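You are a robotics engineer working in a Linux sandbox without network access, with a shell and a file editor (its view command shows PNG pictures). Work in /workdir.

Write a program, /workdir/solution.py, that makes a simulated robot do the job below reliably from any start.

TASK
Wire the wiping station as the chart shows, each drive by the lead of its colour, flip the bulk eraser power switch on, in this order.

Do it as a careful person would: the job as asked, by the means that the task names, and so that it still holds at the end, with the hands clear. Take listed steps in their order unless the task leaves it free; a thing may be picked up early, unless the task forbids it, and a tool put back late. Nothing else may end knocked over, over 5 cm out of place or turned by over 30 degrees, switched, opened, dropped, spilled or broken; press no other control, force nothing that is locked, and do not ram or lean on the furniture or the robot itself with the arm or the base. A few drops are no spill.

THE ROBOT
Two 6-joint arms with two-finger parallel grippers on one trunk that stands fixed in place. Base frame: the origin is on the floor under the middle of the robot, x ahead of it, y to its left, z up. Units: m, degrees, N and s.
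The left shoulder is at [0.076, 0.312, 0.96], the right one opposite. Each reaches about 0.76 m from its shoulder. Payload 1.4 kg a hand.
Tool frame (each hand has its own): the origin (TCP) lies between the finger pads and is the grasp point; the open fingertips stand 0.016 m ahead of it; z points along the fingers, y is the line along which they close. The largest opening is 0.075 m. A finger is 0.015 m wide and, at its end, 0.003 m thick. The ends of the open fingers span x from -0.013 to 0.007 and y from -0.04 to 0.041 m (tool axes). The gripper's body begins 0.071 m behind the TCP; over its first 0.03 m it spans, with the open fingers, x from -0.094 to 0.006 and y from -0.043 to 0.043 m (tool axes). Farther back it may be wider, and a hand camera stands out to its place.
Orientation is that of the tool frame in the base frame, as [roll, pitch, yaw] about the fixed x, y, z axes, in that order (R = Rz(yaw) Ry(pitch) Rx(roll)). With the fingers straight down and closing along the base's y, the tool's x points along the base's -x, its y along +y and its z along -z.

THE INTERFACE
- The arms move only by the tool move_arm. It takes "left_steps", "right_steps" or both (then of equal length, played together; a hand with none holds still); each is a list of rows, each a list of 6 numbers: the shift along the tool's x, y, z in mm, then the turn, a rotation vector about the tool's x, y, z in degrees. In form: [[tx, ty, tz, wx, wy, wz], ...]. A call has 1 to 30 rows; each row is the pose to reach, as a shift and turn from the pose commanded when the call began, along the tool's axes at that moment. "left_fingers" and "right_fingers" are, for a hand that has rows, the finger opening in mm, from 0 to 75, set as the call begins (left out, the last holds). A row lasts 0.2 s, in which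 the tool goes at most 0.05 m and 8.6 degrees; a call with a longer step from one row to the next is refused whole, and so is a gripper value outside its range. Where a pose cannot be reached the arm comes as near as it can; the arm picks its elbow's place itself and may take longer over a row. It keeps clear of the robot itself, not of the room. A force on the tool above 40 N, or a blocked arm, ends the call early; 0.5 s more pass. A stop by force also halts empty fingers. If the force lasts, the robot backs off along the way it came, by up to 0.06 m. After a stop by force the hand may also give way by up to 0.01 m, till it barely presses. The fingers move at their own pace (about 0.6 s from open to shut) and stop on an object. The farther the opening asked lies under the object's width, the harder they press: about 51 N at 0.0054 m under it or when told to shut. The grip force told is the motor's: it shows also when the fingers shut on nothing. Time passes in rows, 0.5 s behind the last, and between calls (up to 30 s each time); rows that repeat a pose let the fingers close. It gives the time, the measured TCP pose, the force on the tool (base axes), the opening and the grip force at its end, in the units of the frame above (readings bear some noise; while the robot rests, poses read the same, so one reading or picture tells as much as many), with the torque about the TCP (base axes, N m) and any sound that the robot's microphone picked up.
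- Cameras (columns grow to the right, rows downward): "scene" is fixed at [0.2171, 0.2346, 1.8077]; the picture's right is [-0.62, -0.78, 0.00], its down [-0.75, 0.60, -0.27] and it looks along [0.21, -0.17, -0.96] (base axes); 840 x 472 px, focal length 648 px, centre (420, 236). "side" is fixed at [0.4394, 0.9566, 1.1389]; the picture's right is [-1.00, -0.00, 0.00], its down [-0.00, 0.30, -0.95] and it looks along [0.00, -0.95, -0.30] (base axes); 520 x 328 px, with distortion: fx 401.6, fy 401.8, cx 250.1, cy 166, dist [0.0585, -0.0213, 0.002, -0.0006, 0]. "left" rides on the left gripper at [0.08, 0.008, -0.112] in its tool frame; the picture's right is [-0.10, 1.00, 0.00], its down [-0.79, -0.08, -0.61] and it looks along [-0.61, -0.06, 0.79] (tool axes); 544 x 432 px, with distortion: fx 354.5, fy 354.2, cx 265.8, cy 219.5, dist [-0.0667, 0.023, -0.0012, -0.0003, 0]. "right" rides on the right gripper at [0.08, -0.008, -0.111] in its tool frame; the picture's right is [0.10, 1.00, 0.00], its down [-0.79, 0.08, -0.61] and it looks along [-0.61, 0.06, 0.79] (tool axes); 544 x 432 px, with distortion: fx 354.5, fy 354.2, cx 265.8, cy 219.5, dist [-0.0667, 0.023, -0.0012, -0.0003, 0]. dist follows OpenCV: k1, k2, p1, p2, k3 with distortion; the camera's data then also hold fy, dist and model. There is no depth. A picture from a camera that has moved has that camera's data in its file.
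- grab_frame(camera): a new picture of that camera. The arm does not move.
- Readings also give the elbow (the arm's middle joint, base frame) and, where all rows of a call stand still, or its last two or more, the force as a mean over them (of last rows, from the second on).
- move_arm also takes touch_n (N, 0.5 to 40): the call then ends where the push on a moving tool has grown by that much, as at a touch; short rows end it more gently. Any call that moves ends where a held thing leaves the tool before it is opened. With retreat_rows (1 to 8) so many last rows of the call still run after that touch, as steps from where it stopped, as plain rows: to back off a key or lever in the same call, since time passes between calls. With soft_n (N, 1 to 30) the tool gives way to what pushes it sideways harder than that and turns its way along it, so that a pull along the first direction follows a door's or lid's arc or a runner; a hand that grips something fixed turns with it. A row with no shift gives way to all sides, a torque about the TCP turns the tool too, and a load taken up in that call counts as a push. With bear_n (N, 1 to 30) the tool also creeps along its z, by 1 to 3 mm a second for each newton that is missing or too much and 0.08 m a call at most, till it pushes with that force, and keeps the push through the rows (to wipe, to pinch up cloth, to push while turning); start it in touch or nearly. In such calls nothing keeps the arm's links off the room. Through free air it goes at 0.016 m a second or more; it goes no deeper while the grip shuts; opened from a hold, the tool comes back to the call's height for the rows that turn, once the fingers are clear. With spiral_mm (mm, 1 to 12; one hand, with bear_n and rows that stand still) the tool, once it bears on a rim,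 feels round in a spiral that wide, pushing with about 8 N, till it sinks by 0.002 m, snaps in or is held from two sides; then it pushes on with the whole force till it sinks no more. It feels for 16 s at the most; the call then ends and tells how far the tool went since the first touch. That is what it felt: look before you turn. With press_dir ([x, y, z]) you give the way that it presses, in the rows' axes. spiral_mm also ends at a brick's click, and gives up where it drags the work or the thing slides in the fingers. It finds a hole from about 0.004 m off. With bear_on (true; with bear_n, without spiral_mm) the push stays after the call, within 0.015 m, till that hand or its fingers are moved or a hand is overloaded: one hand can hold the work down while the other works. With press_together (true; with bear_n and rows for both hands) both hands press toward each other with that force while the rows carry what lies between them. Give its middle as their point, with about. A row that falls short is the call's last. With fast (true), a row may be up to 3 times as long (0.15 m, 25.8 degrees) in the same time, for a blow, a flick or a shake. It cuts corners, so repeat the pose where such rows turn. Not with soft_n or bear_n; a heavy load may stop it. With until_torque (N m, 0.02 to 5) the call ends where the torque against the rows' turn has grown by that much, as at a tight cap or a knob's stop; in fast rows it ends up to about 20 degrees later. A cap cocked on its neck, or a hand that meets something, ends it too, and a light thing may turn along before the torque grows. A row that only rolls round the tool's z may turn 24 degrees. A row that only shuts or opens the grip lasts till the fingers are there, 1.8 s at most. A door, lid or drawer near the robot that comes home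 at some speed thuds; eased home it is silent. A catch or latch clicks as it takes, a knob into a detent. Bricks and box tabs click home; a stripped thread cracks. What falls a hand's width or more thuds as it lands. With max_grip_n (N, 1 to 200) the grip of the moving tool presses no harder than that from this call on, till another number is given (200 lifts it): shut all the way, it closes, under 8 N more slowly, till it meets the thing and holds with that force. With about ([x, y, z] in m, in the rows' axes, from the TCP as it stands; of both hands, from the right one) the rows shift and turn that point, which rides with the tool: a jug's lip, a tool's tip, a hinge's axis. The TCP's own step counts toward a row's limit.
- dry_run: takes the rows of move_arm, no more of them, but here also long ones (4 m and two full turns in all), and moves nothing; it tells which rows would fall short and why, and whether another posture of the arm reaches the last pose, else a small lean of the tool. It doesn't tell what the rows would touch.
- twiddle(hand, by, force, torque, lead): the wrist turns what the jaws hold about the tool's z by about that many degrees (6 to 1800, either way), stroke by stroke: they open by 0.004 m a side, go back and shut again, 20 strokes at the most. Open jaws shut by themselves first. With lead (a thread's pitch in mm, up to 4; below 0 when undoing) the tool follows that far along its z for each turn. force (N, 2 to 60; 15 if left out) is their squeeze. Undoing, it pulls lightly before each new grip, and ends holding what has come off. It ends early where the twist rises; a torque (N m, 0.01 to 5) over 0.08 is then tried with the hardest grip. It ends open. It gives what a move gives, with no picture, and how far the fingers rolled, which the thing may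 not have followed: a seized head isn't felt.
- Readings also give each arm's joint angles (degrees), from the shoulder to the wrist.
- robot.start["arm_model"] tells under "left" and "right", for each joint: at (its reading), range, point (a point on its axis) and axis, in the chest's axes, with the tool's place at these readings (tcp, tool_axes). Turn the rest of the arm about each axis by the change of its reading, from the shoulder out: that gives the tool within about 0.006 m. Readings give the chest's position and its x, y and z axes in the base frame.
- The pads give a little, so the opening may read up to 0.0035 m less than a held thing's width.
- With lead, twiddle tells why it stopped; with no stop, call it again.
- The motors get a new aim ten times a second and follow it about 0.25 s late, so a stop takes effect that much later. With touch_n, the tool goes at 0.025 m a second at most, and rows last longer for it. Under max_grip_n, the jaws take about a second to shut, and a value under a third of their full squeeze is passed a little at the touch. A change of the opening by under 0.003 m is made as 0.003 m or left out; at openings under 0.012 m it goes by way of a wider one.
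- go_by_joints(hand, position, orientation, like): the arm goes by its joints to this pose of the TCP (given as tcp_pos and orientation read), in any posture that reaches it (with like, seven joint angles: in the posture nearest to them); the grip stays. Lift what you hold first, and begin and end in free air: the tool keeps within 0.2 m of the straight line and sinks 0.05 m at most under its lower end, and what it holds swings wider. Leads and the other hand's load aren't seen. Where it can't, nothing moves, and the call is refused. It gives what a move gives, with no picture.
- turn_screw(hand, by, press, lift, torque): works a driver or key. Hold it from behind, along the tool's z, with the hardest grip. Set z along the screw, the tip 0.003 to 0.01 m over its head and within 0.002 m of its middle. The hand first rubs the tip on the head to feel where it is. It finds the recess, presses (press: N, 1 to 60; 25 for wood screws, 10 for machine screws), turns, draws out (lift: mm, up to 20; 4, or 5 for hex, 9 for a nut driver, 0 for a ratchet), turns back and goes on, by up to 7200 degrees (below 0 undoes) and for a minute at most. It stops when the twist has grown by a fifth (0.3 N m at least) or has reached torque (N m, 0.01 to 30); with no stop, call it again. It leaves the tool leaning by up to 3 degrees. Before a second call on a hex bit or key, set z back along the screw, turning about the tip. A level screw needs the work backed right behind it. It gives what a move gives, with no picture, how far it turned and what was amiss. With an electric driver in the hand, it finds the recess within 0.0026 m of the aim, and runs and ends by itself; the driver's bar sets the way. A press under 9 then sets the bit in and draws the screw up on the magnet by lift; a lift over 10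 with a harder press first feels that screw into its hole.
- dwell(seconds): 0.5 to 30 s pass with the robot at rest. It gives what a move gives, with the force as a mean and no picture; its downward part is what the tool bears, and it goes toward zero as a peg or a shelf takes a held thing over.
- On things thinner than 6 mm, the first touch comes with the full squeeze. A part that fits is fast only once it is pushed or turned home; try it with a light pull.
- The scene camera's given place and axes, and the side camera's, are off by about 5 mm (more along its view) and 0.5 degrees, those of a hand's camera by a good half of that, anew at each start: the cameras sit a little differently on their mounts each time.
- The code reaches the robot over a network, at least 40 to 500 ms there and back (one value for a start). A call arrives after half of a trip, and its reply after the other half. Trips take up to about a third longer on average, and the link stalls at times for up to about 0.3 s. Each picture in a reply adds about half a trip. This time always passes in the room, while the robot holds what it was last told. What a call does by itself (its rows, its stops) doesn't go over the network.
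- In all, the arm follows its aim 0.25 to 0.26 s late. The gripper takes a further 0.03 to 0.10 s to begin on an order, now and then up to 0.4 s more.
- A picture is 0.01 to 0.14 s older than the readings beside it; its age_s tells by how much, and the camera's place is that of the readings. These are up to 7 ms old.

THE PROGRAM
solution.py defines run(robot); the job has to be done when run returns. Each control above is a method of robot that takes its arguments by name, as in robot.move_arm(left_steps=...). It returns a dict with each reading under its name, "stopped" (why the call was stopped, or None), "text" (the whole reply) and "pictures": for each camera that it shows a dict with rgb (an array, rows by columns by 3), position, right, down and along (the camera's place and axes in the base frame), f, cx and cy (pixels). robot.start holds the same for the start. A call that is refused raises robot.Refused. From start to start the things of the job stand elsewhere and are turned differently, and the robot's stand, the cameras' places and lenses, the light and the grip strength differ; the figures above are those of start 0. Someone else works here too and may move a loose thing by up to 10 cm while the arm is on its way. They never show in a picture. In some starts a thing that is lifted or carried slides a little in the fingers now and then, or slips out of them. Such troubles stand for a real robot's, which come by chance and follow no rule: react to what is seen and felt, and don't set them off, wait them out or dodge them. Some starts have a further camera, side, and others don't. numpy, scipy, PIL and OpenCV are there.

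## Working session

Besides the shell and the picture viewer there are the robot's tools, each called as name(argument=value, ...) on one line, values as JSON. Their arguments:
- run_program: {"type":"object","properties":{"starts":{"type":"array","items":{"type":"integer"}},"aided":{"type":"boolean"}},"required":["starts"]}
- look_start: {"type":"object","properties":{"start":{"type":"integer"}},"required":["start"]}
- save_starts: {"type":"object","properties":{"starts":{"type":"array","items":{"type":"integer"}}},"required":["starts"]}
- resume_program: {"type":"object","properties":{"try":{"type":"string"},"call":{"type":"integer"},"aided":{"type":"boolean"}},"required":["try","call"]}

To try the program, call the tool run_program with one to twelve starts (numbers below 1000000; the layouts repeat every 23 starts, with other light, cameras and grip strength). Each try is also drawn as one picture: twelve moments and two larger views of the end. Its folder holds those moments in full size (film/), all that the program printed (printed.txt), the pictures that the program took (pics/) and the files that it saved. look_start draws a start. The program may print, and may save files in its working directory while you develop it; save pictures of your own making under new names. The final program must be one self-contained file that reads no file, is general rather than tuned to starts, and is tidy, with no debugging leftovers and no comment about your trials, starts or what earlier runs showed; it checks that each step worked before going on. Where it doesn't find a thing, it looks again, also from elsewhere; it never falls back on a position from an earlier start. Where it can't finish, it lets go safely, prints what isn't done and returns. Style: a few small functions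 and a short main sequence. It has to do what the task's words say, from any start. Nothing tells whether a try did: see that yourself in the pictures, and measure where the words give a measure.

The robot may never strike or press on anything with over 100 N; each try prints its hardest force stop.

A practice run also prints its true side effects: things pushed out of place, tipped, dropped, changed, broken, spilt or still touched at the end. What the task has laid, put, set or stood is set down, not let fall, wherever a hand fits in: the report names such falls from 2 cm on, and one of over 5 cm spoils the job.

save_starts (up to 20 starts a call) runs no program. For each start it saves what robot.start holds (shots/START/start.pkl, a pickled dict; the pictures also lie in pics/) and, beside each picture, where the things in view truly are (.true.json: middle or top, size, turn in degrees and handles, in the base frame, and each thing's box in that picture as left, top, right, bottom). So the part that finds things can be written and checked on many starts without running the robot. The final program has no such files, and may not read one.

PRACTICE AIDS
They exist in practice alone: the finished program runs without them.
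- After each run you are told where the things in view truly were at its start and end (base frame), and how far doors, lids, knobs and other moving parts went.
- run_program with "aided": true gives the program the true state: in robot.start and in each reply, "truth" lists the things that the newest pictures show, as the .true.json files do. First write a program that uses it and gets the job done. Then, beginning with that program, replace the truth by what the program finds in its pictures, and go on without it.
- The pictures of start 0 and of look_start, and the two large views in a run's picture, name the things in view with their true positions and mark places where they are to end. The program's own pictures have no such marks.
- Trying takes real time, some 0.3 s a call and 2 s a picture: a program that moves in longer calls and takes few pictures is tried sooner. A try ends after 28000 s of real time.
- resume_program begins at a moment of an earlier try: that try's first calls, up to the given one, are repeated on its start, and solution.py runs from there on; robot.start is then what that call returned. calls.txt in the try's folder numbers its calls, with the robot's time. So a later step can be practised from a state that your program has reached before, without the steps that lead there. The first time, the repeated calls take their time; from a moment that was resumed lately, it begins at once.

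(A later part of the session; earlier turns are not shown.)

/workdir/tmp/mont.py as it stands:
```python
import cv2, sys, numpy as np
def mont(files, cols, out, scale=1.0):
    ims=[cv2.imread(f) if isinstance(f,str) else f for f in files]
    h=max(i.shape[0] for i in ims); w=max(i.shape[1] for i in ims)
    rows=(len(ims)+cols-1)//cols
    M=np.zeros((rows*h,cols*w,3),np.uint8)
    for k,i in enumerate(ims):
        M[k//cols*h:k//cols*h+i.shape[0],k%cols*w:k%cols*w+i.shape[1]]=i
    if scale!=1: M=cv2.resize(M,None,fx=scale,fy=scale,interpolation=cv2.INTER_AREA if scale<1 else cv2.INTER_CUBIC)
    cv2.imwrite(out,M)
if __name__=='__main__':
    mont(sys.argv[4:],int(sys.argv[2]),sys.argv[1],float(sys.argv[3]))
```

View /workdir/tmp/a.png

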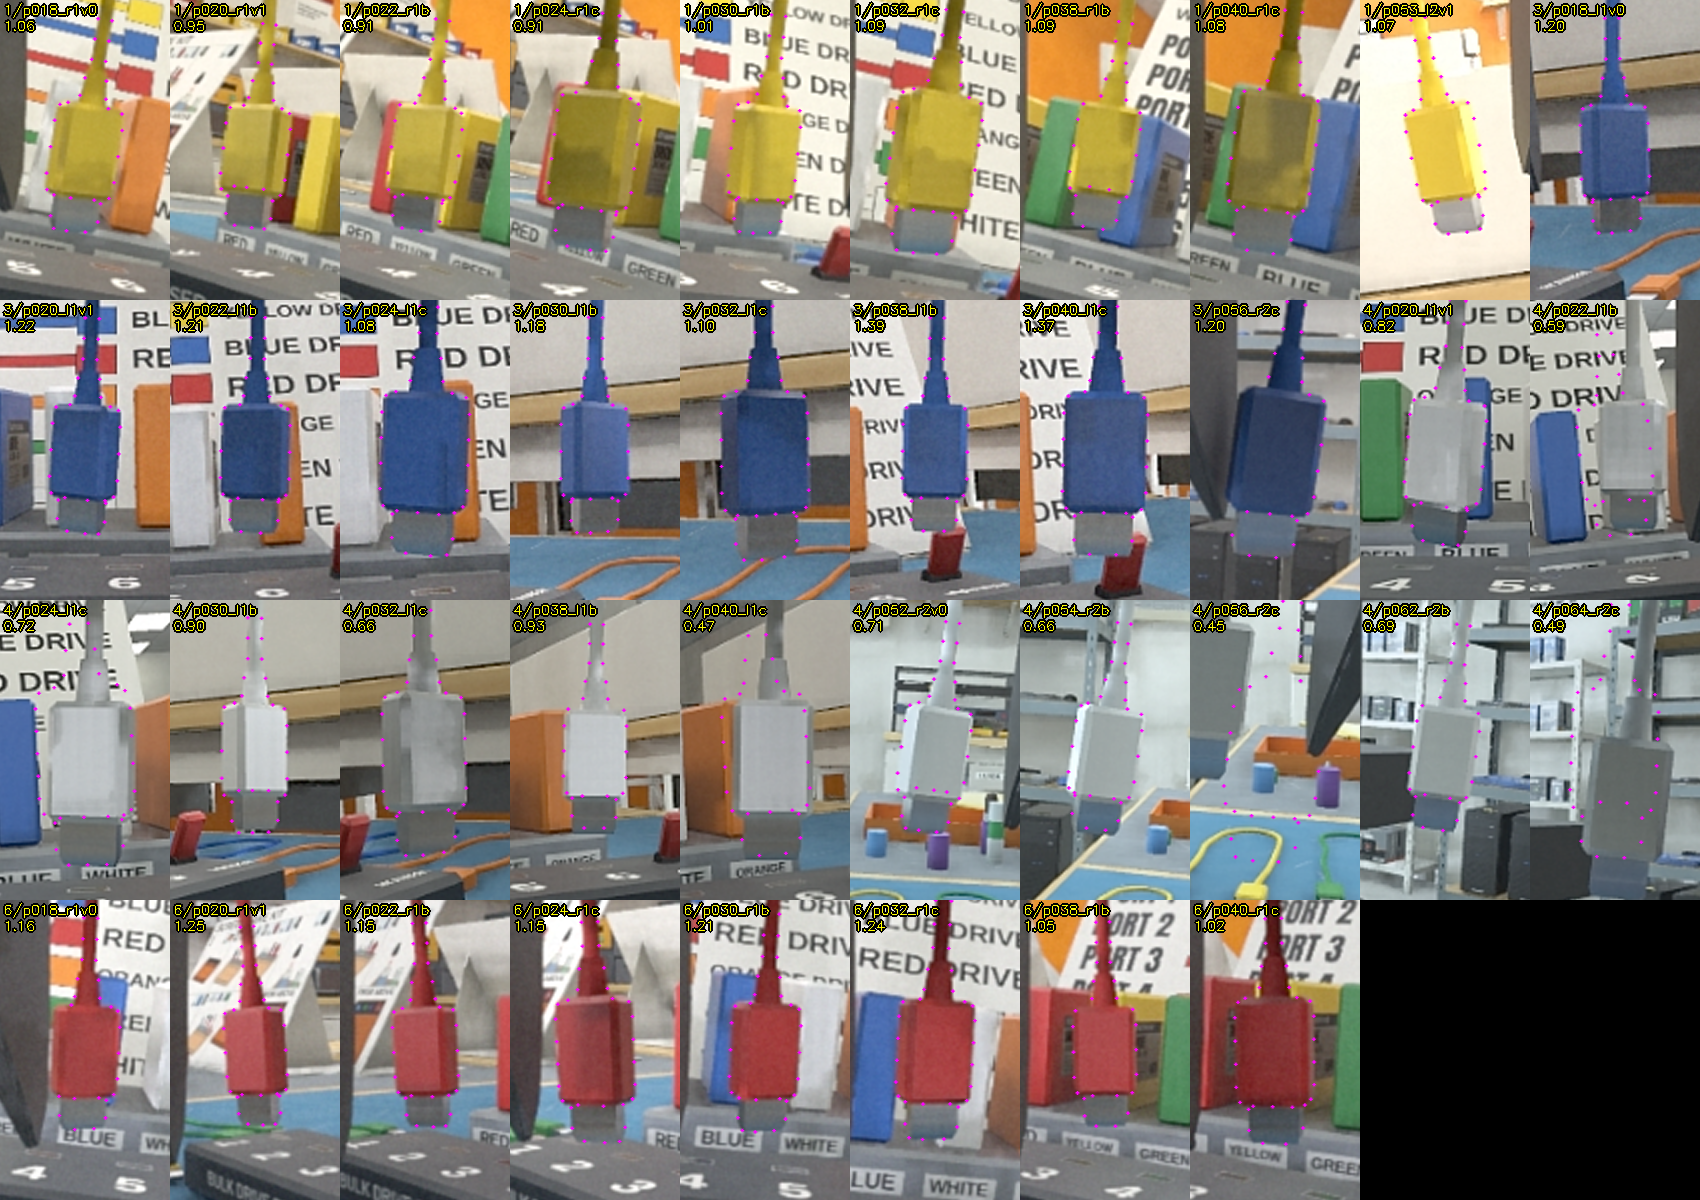

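```bash
cd /workdir && ls && cat core.py
```

```text
__pycache__
core.py
dev.py
dev2.py
dev3.py
devx.py
dv.py
kin.py
pics
runs
shots
solution.py
start0
station.py
tmp
vis.py
import numpy as np
import cv2
from scipy.spatial.transform import Rotation

SIDES = ("left", "right")
SIGN = {"left": 1, "right": -1}
OTHER = {"left": "right", "right": "left"}
TABLE = 0.74


def rot(*degrees):
    return Rotation.from_rotvec(np.ravel(degrees), degrees=True).as_matrix()


def turn_of(R):
    return Rotation.from_matrix(R[:3, :3]).as_rotvec(degrees=True)


def frame(p=(0, 0, 0), R=np.eye(3)):
    T = np.eye(4)
    T[:3, :3], T[:3, 3] = R, p
    return T


def at(T, points):
    return np.asarray(points) @ T[:3, :3].T + T[:3, 3]


inv = np.linalg.inv
norm = np.linalg.norm
DOWN = np.diag([-1.0, 1, -1])


def tool(p, yaw, lean):
    """Tool pose with the fingers leaning from straight down toward the heading yaw."""
    return frame(p, rot(0, 0, yaw) @ rot(0, -lean, 0) @ DOWN)


WRIST = np.array([-0.044, 0, -0.1663])
UPPER, FORE, NECK = 0.264, np.array([0.245, 0, 0.06]), 0.074
BEND = np.degrees(np.arctan2(FORE[2], FORE[0]))
LOW = np.array([-140, -88, BEND, -88, -88, -118])
HIGH = np.array([140, 118, 175, 88, 88, 118])
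STIFFNESS = np.array([80, 80, 80, 10, 10, 10])
STICTION = np.array([0.45, 1.1, -1.0, 1.1, 0.9, 1.2])


def base(side):
    return np.array([0.06, 0.3 * SIGN[side], 0.96])


def forward(side, q):
    fore, neck = q[1] + q[2] - 90, q[1] + q[2] + q[3] - 180
    wrist = [0.02, 0, 0] + rot(0, q[1], 0)[:, 2] * UPPER + rot(0, fore, 0) @ FORE - rot(0, neck, 0)[:, 2] * NECK
    R = Rotation.from_euler("ZYX", [q[0], neck, q[4]], degrees=True).as_matrix() @ rot(0, 0, q[5]) @ DOWN
    return frame(base(side) + rot(0, 0, q[0]) @ wrist - R @ WRIST, R)


def joints(side, T):
    """Joint angles for a tool pose; NaN where it is too far away."""
    wrist = at(T, WRIST) - base(side)
    pan = np.degrees(np.arctan2(wrist[1], wrist[0]))
    neck, roll, spin = Rotation.from_matrix(rot(0, 0, -pan) @ T[:3, :3] @ DOWN).as_euler("YXZ")
    out, up = np.hypot(*wrist[:2]) - 0.02 + NECK * np.sin(neck), wrist[2] + NECK * np.cos(neck)
    fore = norm(FORE)
    cos = (out ** 2 + up ** 2 - UPPER ** 2 - fore ** 2) / (2 * UPPER * fore)
    elbow = np.arccos(cos) if abs(cos) <= 1 else np.nan
    lift = np.arctan2(out, up) - np.arctan2(fore * np.sin(elbow), UPPER + fore * cos)
    return np.r_[pan, np.degrees([lift, elbow, neck - lift - elbow, roll, spin]) + [0, BEND, 180 - BEND, 0, 0]]


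def slack(side, T):
    """Degrees left to the nearest joint limit."""
    q = joints(side, T)
    return np.nan_to_num(np.minimum(q - LOW, HIGH - q).min(), nan=-90)


def pushing(side, T, point, force):
    """Joint aims with which the soft arm stays at T and exerts force at a point of the tool."""
    q = joints(side, T)
    lever = [(at(forward(side, q + 0.01 * e), point) - at(T, point)) / np.radians(0.01) for e in np.eye(6)]
    return q + np.degrees(np.array(lever) @ force / STIFFNESS)


class Rig:
    """The robot, with the joint angles that each arm was last told."""

    def __init__(self, robot):
        self.robot, self.state, self.aim, self.heard = robot, robot.start, {}, ""
        for side in SIDES:
            self.anchor(side)

    def pose(self, side):
        R = Rotation.from_euler("xyz", self.state[side + "_orientation"], degrees=True).as_matrix()
        return frame(self.state[side + "_tcp_pos"], R)

    def aimed(self, side):
        return forward(side, self.aim[side])

    def width(self, side):
        return self.state[side + "_grip_width"]

    def anchor(self, side):
        self.aim[side] = joints(side, self.pose(side))
        self.state = self.robot.go_by_joints(hand=side, position=self.state[side + "_tcp_pos"],
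                                             orientation=self.state[side + "_orientation"])

    def play(self, paths, fingers=None):
        """Runs rows of joint angles for one or both arms; False if the robot stopped early."""
        count = max(map(len, paths.values()))
        self.heard = ""
        for first in range(0, count, 30):
            call = {side + "_fingers": mm for side, mm in (fingers or {}).items() if first == 0}
            for side, path in paths.items():
                part = (list(path) + [path[-1]] * count)[first:min(first + 30, count)]
                steps = [inv(self.aimed(side)) @ forward(side, q) for q in part]
                call[side + "_steps"] = [np.r_[S[:3, 3] * 1000, turn_of(S)].tolist() for S in steps]
                self.aim[side] = part[-1]
            self.state = self.robot.move_arm(fast=True, **call)
            self.heard += str(self.state.get("heard") or "")
            if self.state["stopped"]:
                for side in paths:
                    self.anchor(side)
                return False
        return True

    def path(self, side, poses, speed=0.4, start=None):
        """Rows that ease through the poses at about this top speed."""
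        knots = np.array([self.aim[side] if start is None else start] + [joints(side, T) for T in poses])
        fine = np.concatenate([np.linspace(a, b, 12, endpoint=False) for a, b in zip(knots, knots[1:])] + [knots[-1:]])
        places = [forward(side, q) for q in fine]
        steps = [max(norm(a[:3, 3] - b[:3, 3]), norm(turn_of(inv(a) @ b)) * 0.0055, 1e-6)
                 for a, b in zip(places, places[1:])]
        way = np.r_[0, np.cumsum(steps)]
        count = int(np.ceil(way[-1] / (0.2 * speed) * 1.3))
        t = np.arange(1, count + 1) / count
        done = (t - 0.3 * np.sin(2 * np.pi * t) / (2 * np.pi)) * way[-1]
        return list(np.array([np.interp(done, way, q) for q in fine.T]).T)

    def move(self, side, *poses, speed=0.4, fingers=None, settle=False):
        rows = self.path(side, poses, speed)
        if settle:
            rows += shake(rows[-1])
        return self.play({side: rows}, None if fingers is None else {side: fingers})

    def grip(self, side, mm):
        self.play({side: [self.aim[side]]}, {side: mm})
        return self.width(side)


def shake(q):
    """A dying shake about q, which frees the joints from their stiction."""
    return [q + a * STICTION for a in (1.4, 1.4, -1.2, -1.2, 1.0, 1.0, -0.8, -0.8, 0.6, 0.6, 0)]
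```

```bash
cd /workdir && cat vis.py && cat station.py && cat dv.py devx.py
```

```text
from core import *
from itertools import product
from scipy.optimize import linear_sum_assignment
from scipy.ndimage import gaussian_filter1d


def block(low, high, bevel=0):
    """Corners of a bevelled box, from sizes in mm."""
    middle, half = np.add(low, high) / 2, np.subtract(high, low) / 2
    return np.array([middle + signs * (half - bevel * (1 - axis))
                     for signs in product((-1, 1), repeat=3) for axis in np.eye(3)]) / 1000


FINGER = np.array([[[6, 0, 15.5], [6, 2.8, 15.5], [-7, 0, 15.5]], [[6, 0, -10.5], [6, 7.2, -10.5], [-25, 0, -10.5]],
                   [[6, 0, -60.5], [6, 27.8, -60.5], [-60, 0, -60.5]]]) / 1000


def fingers(width):
    return [((FINGER[k:k + 2].reshape(-1, 3) + [0, width / 2, 0]) * [1, s, 1], "black") for s in (1, -1) for k in (0, 1)]


def placed(picture):
    axes = Rotation.from_matrix(np.transpose([picture[k] for k in ("right", "down", "along")]))
    return frame(picture["position"], axes.as_matrix())


class View:
    """A picture of a hand camera, with the hand's pose as it was read."""

    def __init__(self, picture, mount, error=np.eye(4), width=None):
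        self.hand = placed(picture) @ inv(mount)
        self.eye = self.hand @ inv(error) @ mount
        self.rgb = np.float32(picture["rgb"])
        self.lens = picture
        self.free = np.ones(self.rgb.shape[:2], np.float32)
        half = max(43, 28 + 500 * (width or 0))
        palm = block([-94, -half, -80], [6, half, -59])
        for corners in [palm] + ([] if width is None else [part for part, _ in fingers(width)]):
            cv2.fillConvexPoly(self.free, cv2.convexHull(np.int32(self.pixels(at(self.hand, corners)))), 0)
        self.free = cv2.erode(self.free, np.ones((5, 5)))

    def pixels(self, points):
        p = at(inv(self.eye), points)
        x, y = (p[..., k] / np.maximum(p[..., 2], 0.005) for k in (0, 1))
        k1, k2, p1, p2, k3 = self.lens["dist"]
        r = np.minimum(x * x + y * y, 2)
        bulge = 1 + r * (k1 + r * (k2 + r * k3)) + 2 * (p1 * y + p2 * x)
        return np.stack([self.lens["f"] * (x * bulge + p2 * r) + self.lens["cx"],
                         self.lens["fy"] * (y * bulge + p1 * r) + self.lens["cy"]], -1)


def sample(image, pixels):
    flat = np.float32(pixels).reshape(len(pixels), -1, 2)
    return cv2.remap(image, flat, None, cv2.INTER_LINEAR).reshape(pixels.shape[:-1] + image.shape[2:])


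HUES = {"red": (357, 11), "orange": (24, 11), "yellow": (50, 12), "green": (130, 35), "blue": (223, 12)}


def ramp(x, low, high):
    return np.clip((x - low) / (high - low), 0, 1)


def likeness(rgb, colour):
    """How much each pixel looks like paint of this colour, from 0 to 1."""
    hue, saturation, value = cv2.split(cv2.cvtColor(rgb, cv2.COLOR_RGB2HSV))
    if colour in HUES:
        middle, width = HUES[colour]
        return ramp(abs((hue - middle + 180) % 360 - 180), 1.3 * width, 0.7 * width) * ramp(saturation * value / (value + 20), 0.2, 0.35)
    plain = ramp(saturation * value / (value + 20), 0.3, 0.15)
    return plain * {"white": ramp(value, 60, 130), "black": ramp(value, 150, 90), "metal": 1}[colour]


def outline(view, parts, pose):
    """Short visible pieces of the outline of convex parts: their ends, outward normals, lengths and colours."""
    colours = sorted({colour for _, colour in parts})
    paint, pieces = np.zeros_like(view.free), []
    for corners, colour in sorted(parts, key=lambda part: -norm(at(pose, part[0].mean(0)) - view.eye[:3, 3])):
        uv = view.pixels(at(pose, corners))
        ring = cv2.convexHull(np.float32(uv), returnPoints=False).ravel()
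        cv2.fillConvexPoly(paint, np.int32(uv[ring] * 8), colours.index(colour) + 1, shift=3)
        for a, b in zip(ring, np.roll(ring, -1)):
            length = norm(uv[b] - uv[a])
            count = int(min(np.ceil(length / 14), 20) * (length > 3))
            stops = np.linspace(corners[a], corners[b], count + 1)
            normal = (uv[b] - uv[a])[::-1] * [1, -1] / max(length, 1)
            pieces += [(stops[i:i + 2], normal, length / count, colours.index(colour) + 1) for i in range(count)]
    ends, normals, lengths, labels = map(np.array, zip(*pieces))
    middles = view.pixels(at(pose, ends.mean(1)))
    inner, outer = (sample(paint, np.round(middles + px * normals)) for px in (-2, 2))
    seen = (inner == labels) & (outer != labels) & (sample(view.free, middles) > 0.9)
    return ends[seen], normals[seen], np.minimum(lengths[seen] / 14, 1), np.array(colours)[labels[seen] - 1]


def evidence(view, pose, ends, normals, colours, step):
    """For each piece, how much the picture looks like its edge at 81 shifts along the normal."""
    along = view.pixels(at(pose, ends[:, :1] + np.linspace(0.1, 0.9, 5)[:, None] * (ends[:, 1:] - ends[:, :1])))
    pad = max(int(4 / step), 20)
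    across = np.arange(-40 - pad, 41 + pad)[:, None] * step * normals[:, None]
    rgb = sample(view.rgb, along[:, :, None] + across[:, None]).mean(1)
    blur = lambda a, px: gaussian_filter1d(a, max(px / step, 0.5), axis=1)
    edge = norm(np.gradient(blur(rgb, 0.6), axis=1), axis=2) / step
    edge = edge / (np.sqrt(blur(edge ** 2, 3)) + 3)
    inside = np.zeros_like(edge)
    for colour in set(colours):
        inside[colours == colour] = likeness(rgb[colours == colour], colour)
    inside = blur(inside, 1)
    before, after = (np.roll(inside, k * int(2.5 / step + 0.5), 1) for k in (1, -1))
    region = -gaussian_filter1d(inside, 8, axis=1, order=1) * 20
    table = edge * (0.25 + 0.25 * before + 0.25 * np.maximum(before - after, 0)) + region * min(2 * step, 1)
    return (table * sample(view.free, along[:, 2, None] + across))[:, pad:-pad]


def moved(pose, change):
    return pose @ frame(change[:3], rot(change[3:]))


def fit(view, parts, pose, spread, reaches=(12, 5, 3)):
    """The pose near the given one at which the parts' outline fits the picture best, and how well it does."""
    dice, change, spread = np.random.default_rng(0), np.zeros(6), np.array(spread, float)
    for reach in reaches:
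        now = moved(pose, change * spread)
        ends, normals, weights, colours = outline(view, parts, now)
        if len(ends) < 6:
            return pose, 0
        step = reach / 40
        table = evidence(view, now, ends, normals, colours, step) * weights[:, None]
        place = lambda T: (view.pixels(at(T, ends.mean(1))) * normals).sum(1)
        slopes = np.array([place(moved(pose, (change + 0.01 * e) * spread)) - place(now) for e in np.eye(6)]) / 0.01
        mean, cov = np.zeros(6), inv(np.eye(6) + slopes @ slopes.T / len(ends) / (reach / 3) ** 2)
        for soften in np.r_[np.linspace(4, 0.5, 8), [0.5] * 6]:
            soft = np.pad(gaussian_filter1d(table, soften, axis=1), ((0, 0), (1, 1)))
            tries = dice.multivariate_normal(mean, cov, 500)
            shifts = np.clip(tries @ slopes / step + 41.5, 0, 82).astype(int)
            scores = soft[np.arange(len(ends)), shifts].sum(1)
            best = tries[np.argsort(((change + tries) ** 2).sum(1) / 4 - scores)[:40]]
            mean, cov = best.mean(0), 0.25 * cov + np.cov(best.T)
        change += mean
    return moved(pose, change * spread), scores.max() / weights.sum()
from vis import *

COLOURS = list(HUES) + ["white"]
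ROW = (2.5 - np.arange(6))[:, None] * [0, 1, 0]
DRIVES, PORTS = 0.044 * ROW, 0.038 * ROW
DRIVE = block([-26, -11, -70], [51.6, 11, 0], 2.6)
DIGITS = PORTS + np.transpose([[-29, -28.4, -28.2, -28.3, -27.9, -28.3], [0.1, 0.2, -0.2, -0.5, 0.2, 0.4], [0] * 6]) / 1000
SWITCH = np.array([-0.003, -0.133, 0.009])


def rack_parts(order):
    return [(DRIVE + place, colour) for place, colour in zip(DRIVES, order)]


def scan(view, image, points, middle, far, step):
    """What the image shows at the points of a thing, for each place around middle where it may stand."""
    grid = np.stack(np.meshgrid(*[np.arange(-r, r, step) for r in far], [0]), -1).reshape(-1, 3)
    turns = [rot(0, 0, yaw) for yaw in range(-18, 19, 3)]
    shown = np.concatenate([sample(image, view.pixels(at(middle, grid[:, None] + points.reshape(-1, 3) @ R.T))) for R in turns])
    pose = lambda k: middle @ frame(grid[k % len(grid)], turns[k // len(grid)])
    return shown.reshape((-1,) + points.shape[:-1] + image.shape[2:]), pose


def find_rack(view):
    """The rack's pose and its drives' colours from left to right."""
    maps = np.dstack([cv2.blur(likeness(view.rgb, colour), (5, 5)) * view.free for colour in COLOURS])
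    spots = np.array([[-26, 0, -60], [-26, 0, -30], [-23, -6, 0], [-23, 6, 0], [45, -6, 0], [45, 6, 0]]) / 1000
    shown, pose = scan(view, maps, DRIVES[:, None] + spots, frame([0.58, 0.04, TABLE + 0.105]), (0.08, 0.12), 0.007)
    shown = shown.mean(2)
    best = (shown.max(1) @ [1, 1, 1, 1, 1, 0.3]).argmax()
    order = [COLOURS[k] for k in linear_sum_assignment(-shown[best])[1]]
    pose, quality = fit(view, rack_parts(order), pose(best), [0.015] * 3 + [3] * 3, (20, 10, 5, 3))
    return pose, order, quality


def white_print(view):
    light = view.rgb.min(2)
    return ramp(light / (cv2.morphologyEx(light, cv2.MORPH_OPEN, np.ones((15, 15))) + 20), 1.3, 2) * view.free


def fit_hub(view, pose, spread):
    """The pose near the given one at which the hub's digits fit the picture, and how many are seen."""
    ink, change, spread = white_print(view), np.zeros(6), np.array(spread, float)
    patch = np.stack(np.meshgrid(np.linspace(-13, 13, 40), np.linspace(-15, 15, 46), [0]), -1).reshape(-1, 3) / 1000
    for _ in range(5):
        now = moved(pose, change * spread)
        pixels = view.pixels(at(now, DIGITS[:, None] + patch))
        weights = sample(ink, pixels)
        middles = DIGITS + weights @ patch / (weights.sum(1)[:, None] + 1e-6)
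        seen = (abs(weights.mean(1) - 0.15) < 0.055) & (sample(view.free, pixels).mean(1) > 0.9)
        place = lambda T, points=DIGITS: view.pixels(at(T, points[seen])).ravel()
        slopes = np.array([place(moved(pose, (change + 0.01 * e) * spread)) - place(now) for e in np.eye(6)]) / 0.01
        change += np.linalg.solve(slopes @ slopes.T + 0.25 * np.eye(6), slopes @ (place(now, middles) - place(now)) - 0.25 * change)
    fit_hub.dbg = middles, weights.mean(1), place(now, middles) - place(now)
    return moved(pose, change * spread), seen.sum()


def find_hub(view, rack):
    maps = np.dstack([cv2.GaussianBlur(a, (0, 0), 4) for a in (white_print(view), likeness(view.rgb, "red"))])
    spots = np.r_[DIGITS, DIGITS + [0, 0.019, 0], [SWITCH]]
    shown, pose = scan(view, maps, spots, rack @ frame([-0.105, 0, -0.077]), (0.04, 0.07), 0.004)
    best = (shown[:, :6, 0].sum(1) - shown[:, 6:12, 0].sum(1) + shown[:, 12, 1]).argmax()
    return fit_hub(view, pose(best), [0.01, 0.01, 0.003, 0.3, 0.3, 3])
import pickle,sys,glob,json,time
sys.path.insert(0,'/workdir/tmp')
from vis import *
from mont import mont
np.set_printoptions(precision=4,suppress=True,linewidth=170)
MOUNT={'left':frame([.08,.008,-.1115],rot(-28.4137,-31.3697,91.7637)),'right':frame([.08,-.008,-.1115],rot(-30.543,-27.7075,81.0959))}
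def startview(n,side):
    s=pickle.load(open(f'/workdir/shots/{n}/start.pkl','rb')); return View(s['pictures'][side],MOUNT[side])
def load(f):
    r=pickle.load(open(f,'rb')); side,p=list(r['pictures'].items())[0]; return side,p,r
class Draw:
    def __init__(s,v,k=2,gamma=1): s.v=v; s.k=k; s.im=cv2.resize(((np.clip(v.rgb,0,255)[::-1,::-1,::-1]/255)**gamma*255).astype('u1'),None,fx=k,fy=k,interpolation=cv2.INTER_CUBIC)
    def uv(s,u): return (np.array(s.v.rgb.shape[1::-1])-.5-np.asarray(u))*s.k-.5
    def dots(s,U,c=(255,0,255),r=1):
        for u in s.uv(U).reshape(-1,2): cv2.circle(s.im,tuple(int(a) for a in np.clip(u*16,-1e6,1e6)),int(r*16),c,-1,cv2.LINE_AA,4)
        return s
    def line(s,U,c=(255,0,255),closed=False): cv2.polylines(s.im,[np.int32(s.uv(U)*16)],closed,c,1,cv2.LINE_AA,4); return s
    def crop(s,u,w,h):
        c=s.uv(u); s.im=cv2.getRectSubPix(s.im,(w,h),(float(int(c[0]))+.5,float(int(c[1]))+.5)); return s
    def text(s,t,y=14):
        cv2.putText(s.im,t,(3,y),0,.45,(0,0,0),3); cv2.putText(s.im,t,(3,y),0,.45,(0,255,255),1); return s
def drawfit(d,parts,pose,c=(255,0,255)):
    ends,n,w,col=outline(d.v,parts,pose)
    for e in ends: d.dots(d.v.pixels(at(pose,e.mean(0))),c,1.2)
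    return d
def bundle(views,poses,partsf,P,Psig,spread,reaches=(8,6,4,3,3,2,2),groups=None,verbose=False):
    """joint fit of shape params P (parts=partsf(P,i)) and per-group pose changes"""
    P0=np.array(P,float); P=P0.copy(); Psig=np.array(Psig,float); spread=np.array(spread,float); groups=groups or list(range(len(views))); G=max(groups)+1
    X=np.zeros((G,6)); k=len(P)
    for reach in reaches:
        H=np.diag(np.r_[1/Psig**2,np.tile(1/spread**2,G)]); g=H@np.r_[P0-P,-X.ravel()]; rs=[]
        for i,v in enumerate(views):
            x=X[groups[i]]; T=moved(poses[i],x); parts=partsf(P,i); ends,n,w,col=outline(v,parts,T)
            if len(ends)<3: continue
            tab=evidence(v,T,ends,n,col,reach/40); s=np.arange(-40,41)*reach/40
            j=(tab*np.exp(-.5*(s/reach*1.5)**2)).argmax(1); d=s[j]; w=w*tab[np.arange(len(j)),j]**2*(abs(j-40)<38)/(1+(d/(reach/3))**2)*2
            V=np.concatenate([p[0] for p in parts]); m=ends.mean(1)
            # barycentric of mids on vertex pairs
            W=np.zeros((len(m),len(V))); o=0; best=np.full(len(m),9.)
            for c,_ in parts:
                for a in range(len(c)):
                    e=c-c[a]; L=(e**2).sum(1)+1e-15; t=((m-c[a])@e.T/L).clip(0,1); dist=norm(c[a]+t[...,None]*e-m[:,None],axis=2); b=dist.argmin(1); db=dist.min(1)
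                    for q in np.where(db<best)[0]: best[q]=db[q]; W[q]=0; W[q,o+a]+=1-t[q,b[q]]; W[q,o+b[q]]+=t[q,b[q]]
                o+=len(c)
            f=lambda P,x:(v.pixels(at(moved(poses[i],x),W@np.concatenate([p[0] for p in partsf(P,i)])))*n).sum(1)
            f0=f(P,x); J=np.zeros((len(m),k+6*G))
            for a in range(k): J[:,a]=(f(P+np.eye(k)[a]*1e-5,x)-f0)/1e-5
            for a in range(6): J[:,k+6*groups[i]+a]=(f(P,x+np.eye(6)[a]*1e-5)-f0)/1e-5
            H+=J.T@(J*w[:,None]); g+=J.T@(w*d); rs+=list(d)
        dx=np.linalg.solve(H,g); P+=dx[:k]; X+=dx[k:].reshape(G,6)
        if verbose: print(reach,len(rs),np.median(np.abs(rs)).round(2),(P*1000).round(2))
    return P,X,[moved(T,X[g]) for T,g in zip(poses,groups)]
def calib(pic,side,w=.075):
    v=View(pic,MOUNT[side]); v.free[330:]=0
    T,q=fit(v,fingers(w),v.hand,[.003,.003,.004,.3,.3,.3],(25,8,3)); return inv(v.hand)@T,q
_cal={}
def runview(f):
    import os; side,p,r=load(f); d=os.path.dirname(f)
    if (d,side) not in _cal:
        s=pickle.load(open(d+'/rec.pkl','rb'))[2]; _cal[d,side]=calib(s['pictures'][side],side)[0]
    v=View(p,MOUNT[side],_cal[d,side],r['last'][side+'_grip_width']); v.r=r; v.side=side; v.name=f.replace('runs/','').replace('.pkl','').replace('start',''); return v
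import sys, pickle, time, numpy as np, cv2
np.set_printoptions(precision=4, suppress=True, linewidth=170)
def tolog(): sys.stdout=open('log.txt','w',buffering=1)
class Rec:
    """wraps the robot: records replies, logs calls"""
    def __init__(s,robot,verbose=True):
        s.r=robot; s.start=robot.start; s.Refused=robot.Refused; s.last=robot.start; s.n=0; s.t0=time.time(); s.verbose=verbose; s.tag=''; s.truth=[]
        s.f=open('rec.pkl','wb'); pickle.dump(('start',{},robot.start),s.f)
    def __getattr__(s,name):
        def call(**k):
            r=getattr(s.r,name)(**k); s.n+=1
            pickle.dump((name,k,r),s.f); s.f.flush()
            if 'left_tcp_pos' in r:
                s.last=r
                if s.verbose or r['stopped'] or r.get('heard'):
                    hs=[h for h in ('left','right') if h+'_steps' in k or k.get('hand')==h]
                    print(f"  #{s.n} {name[:4]} t={r['t']} ({time.time()-s.t0:.0f}s)",*[f"{h[0]}:{r[h+'_tcp_pos']} w={r[h+'_grip_width']} F={r[h+'_ft_force']}" for h in hs],r['stopped'] or '',r.get('heard') or '')
            if name=='grab_frame':
                tr=r.get('truth') or []; s.truth=tr['things'] if isinstance(tr,dict) else tr
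                pickle.dump(dict(r,last={a:b for a,b in s.last.items() if a!='pictures'},tag=s.tag),open(f"p{s.n:03d}{s.tag}.pkl",'wb'))
            return r
        return call
    def snap(s,cam,tag=''):
        s.tag='_'+cam[0]+tag; r=s.grab_frame(camera=cam); s.tag=''; return r
    def plugs(s,col): return [t for t in s.truth if t['name']==col+' drive plug']
```

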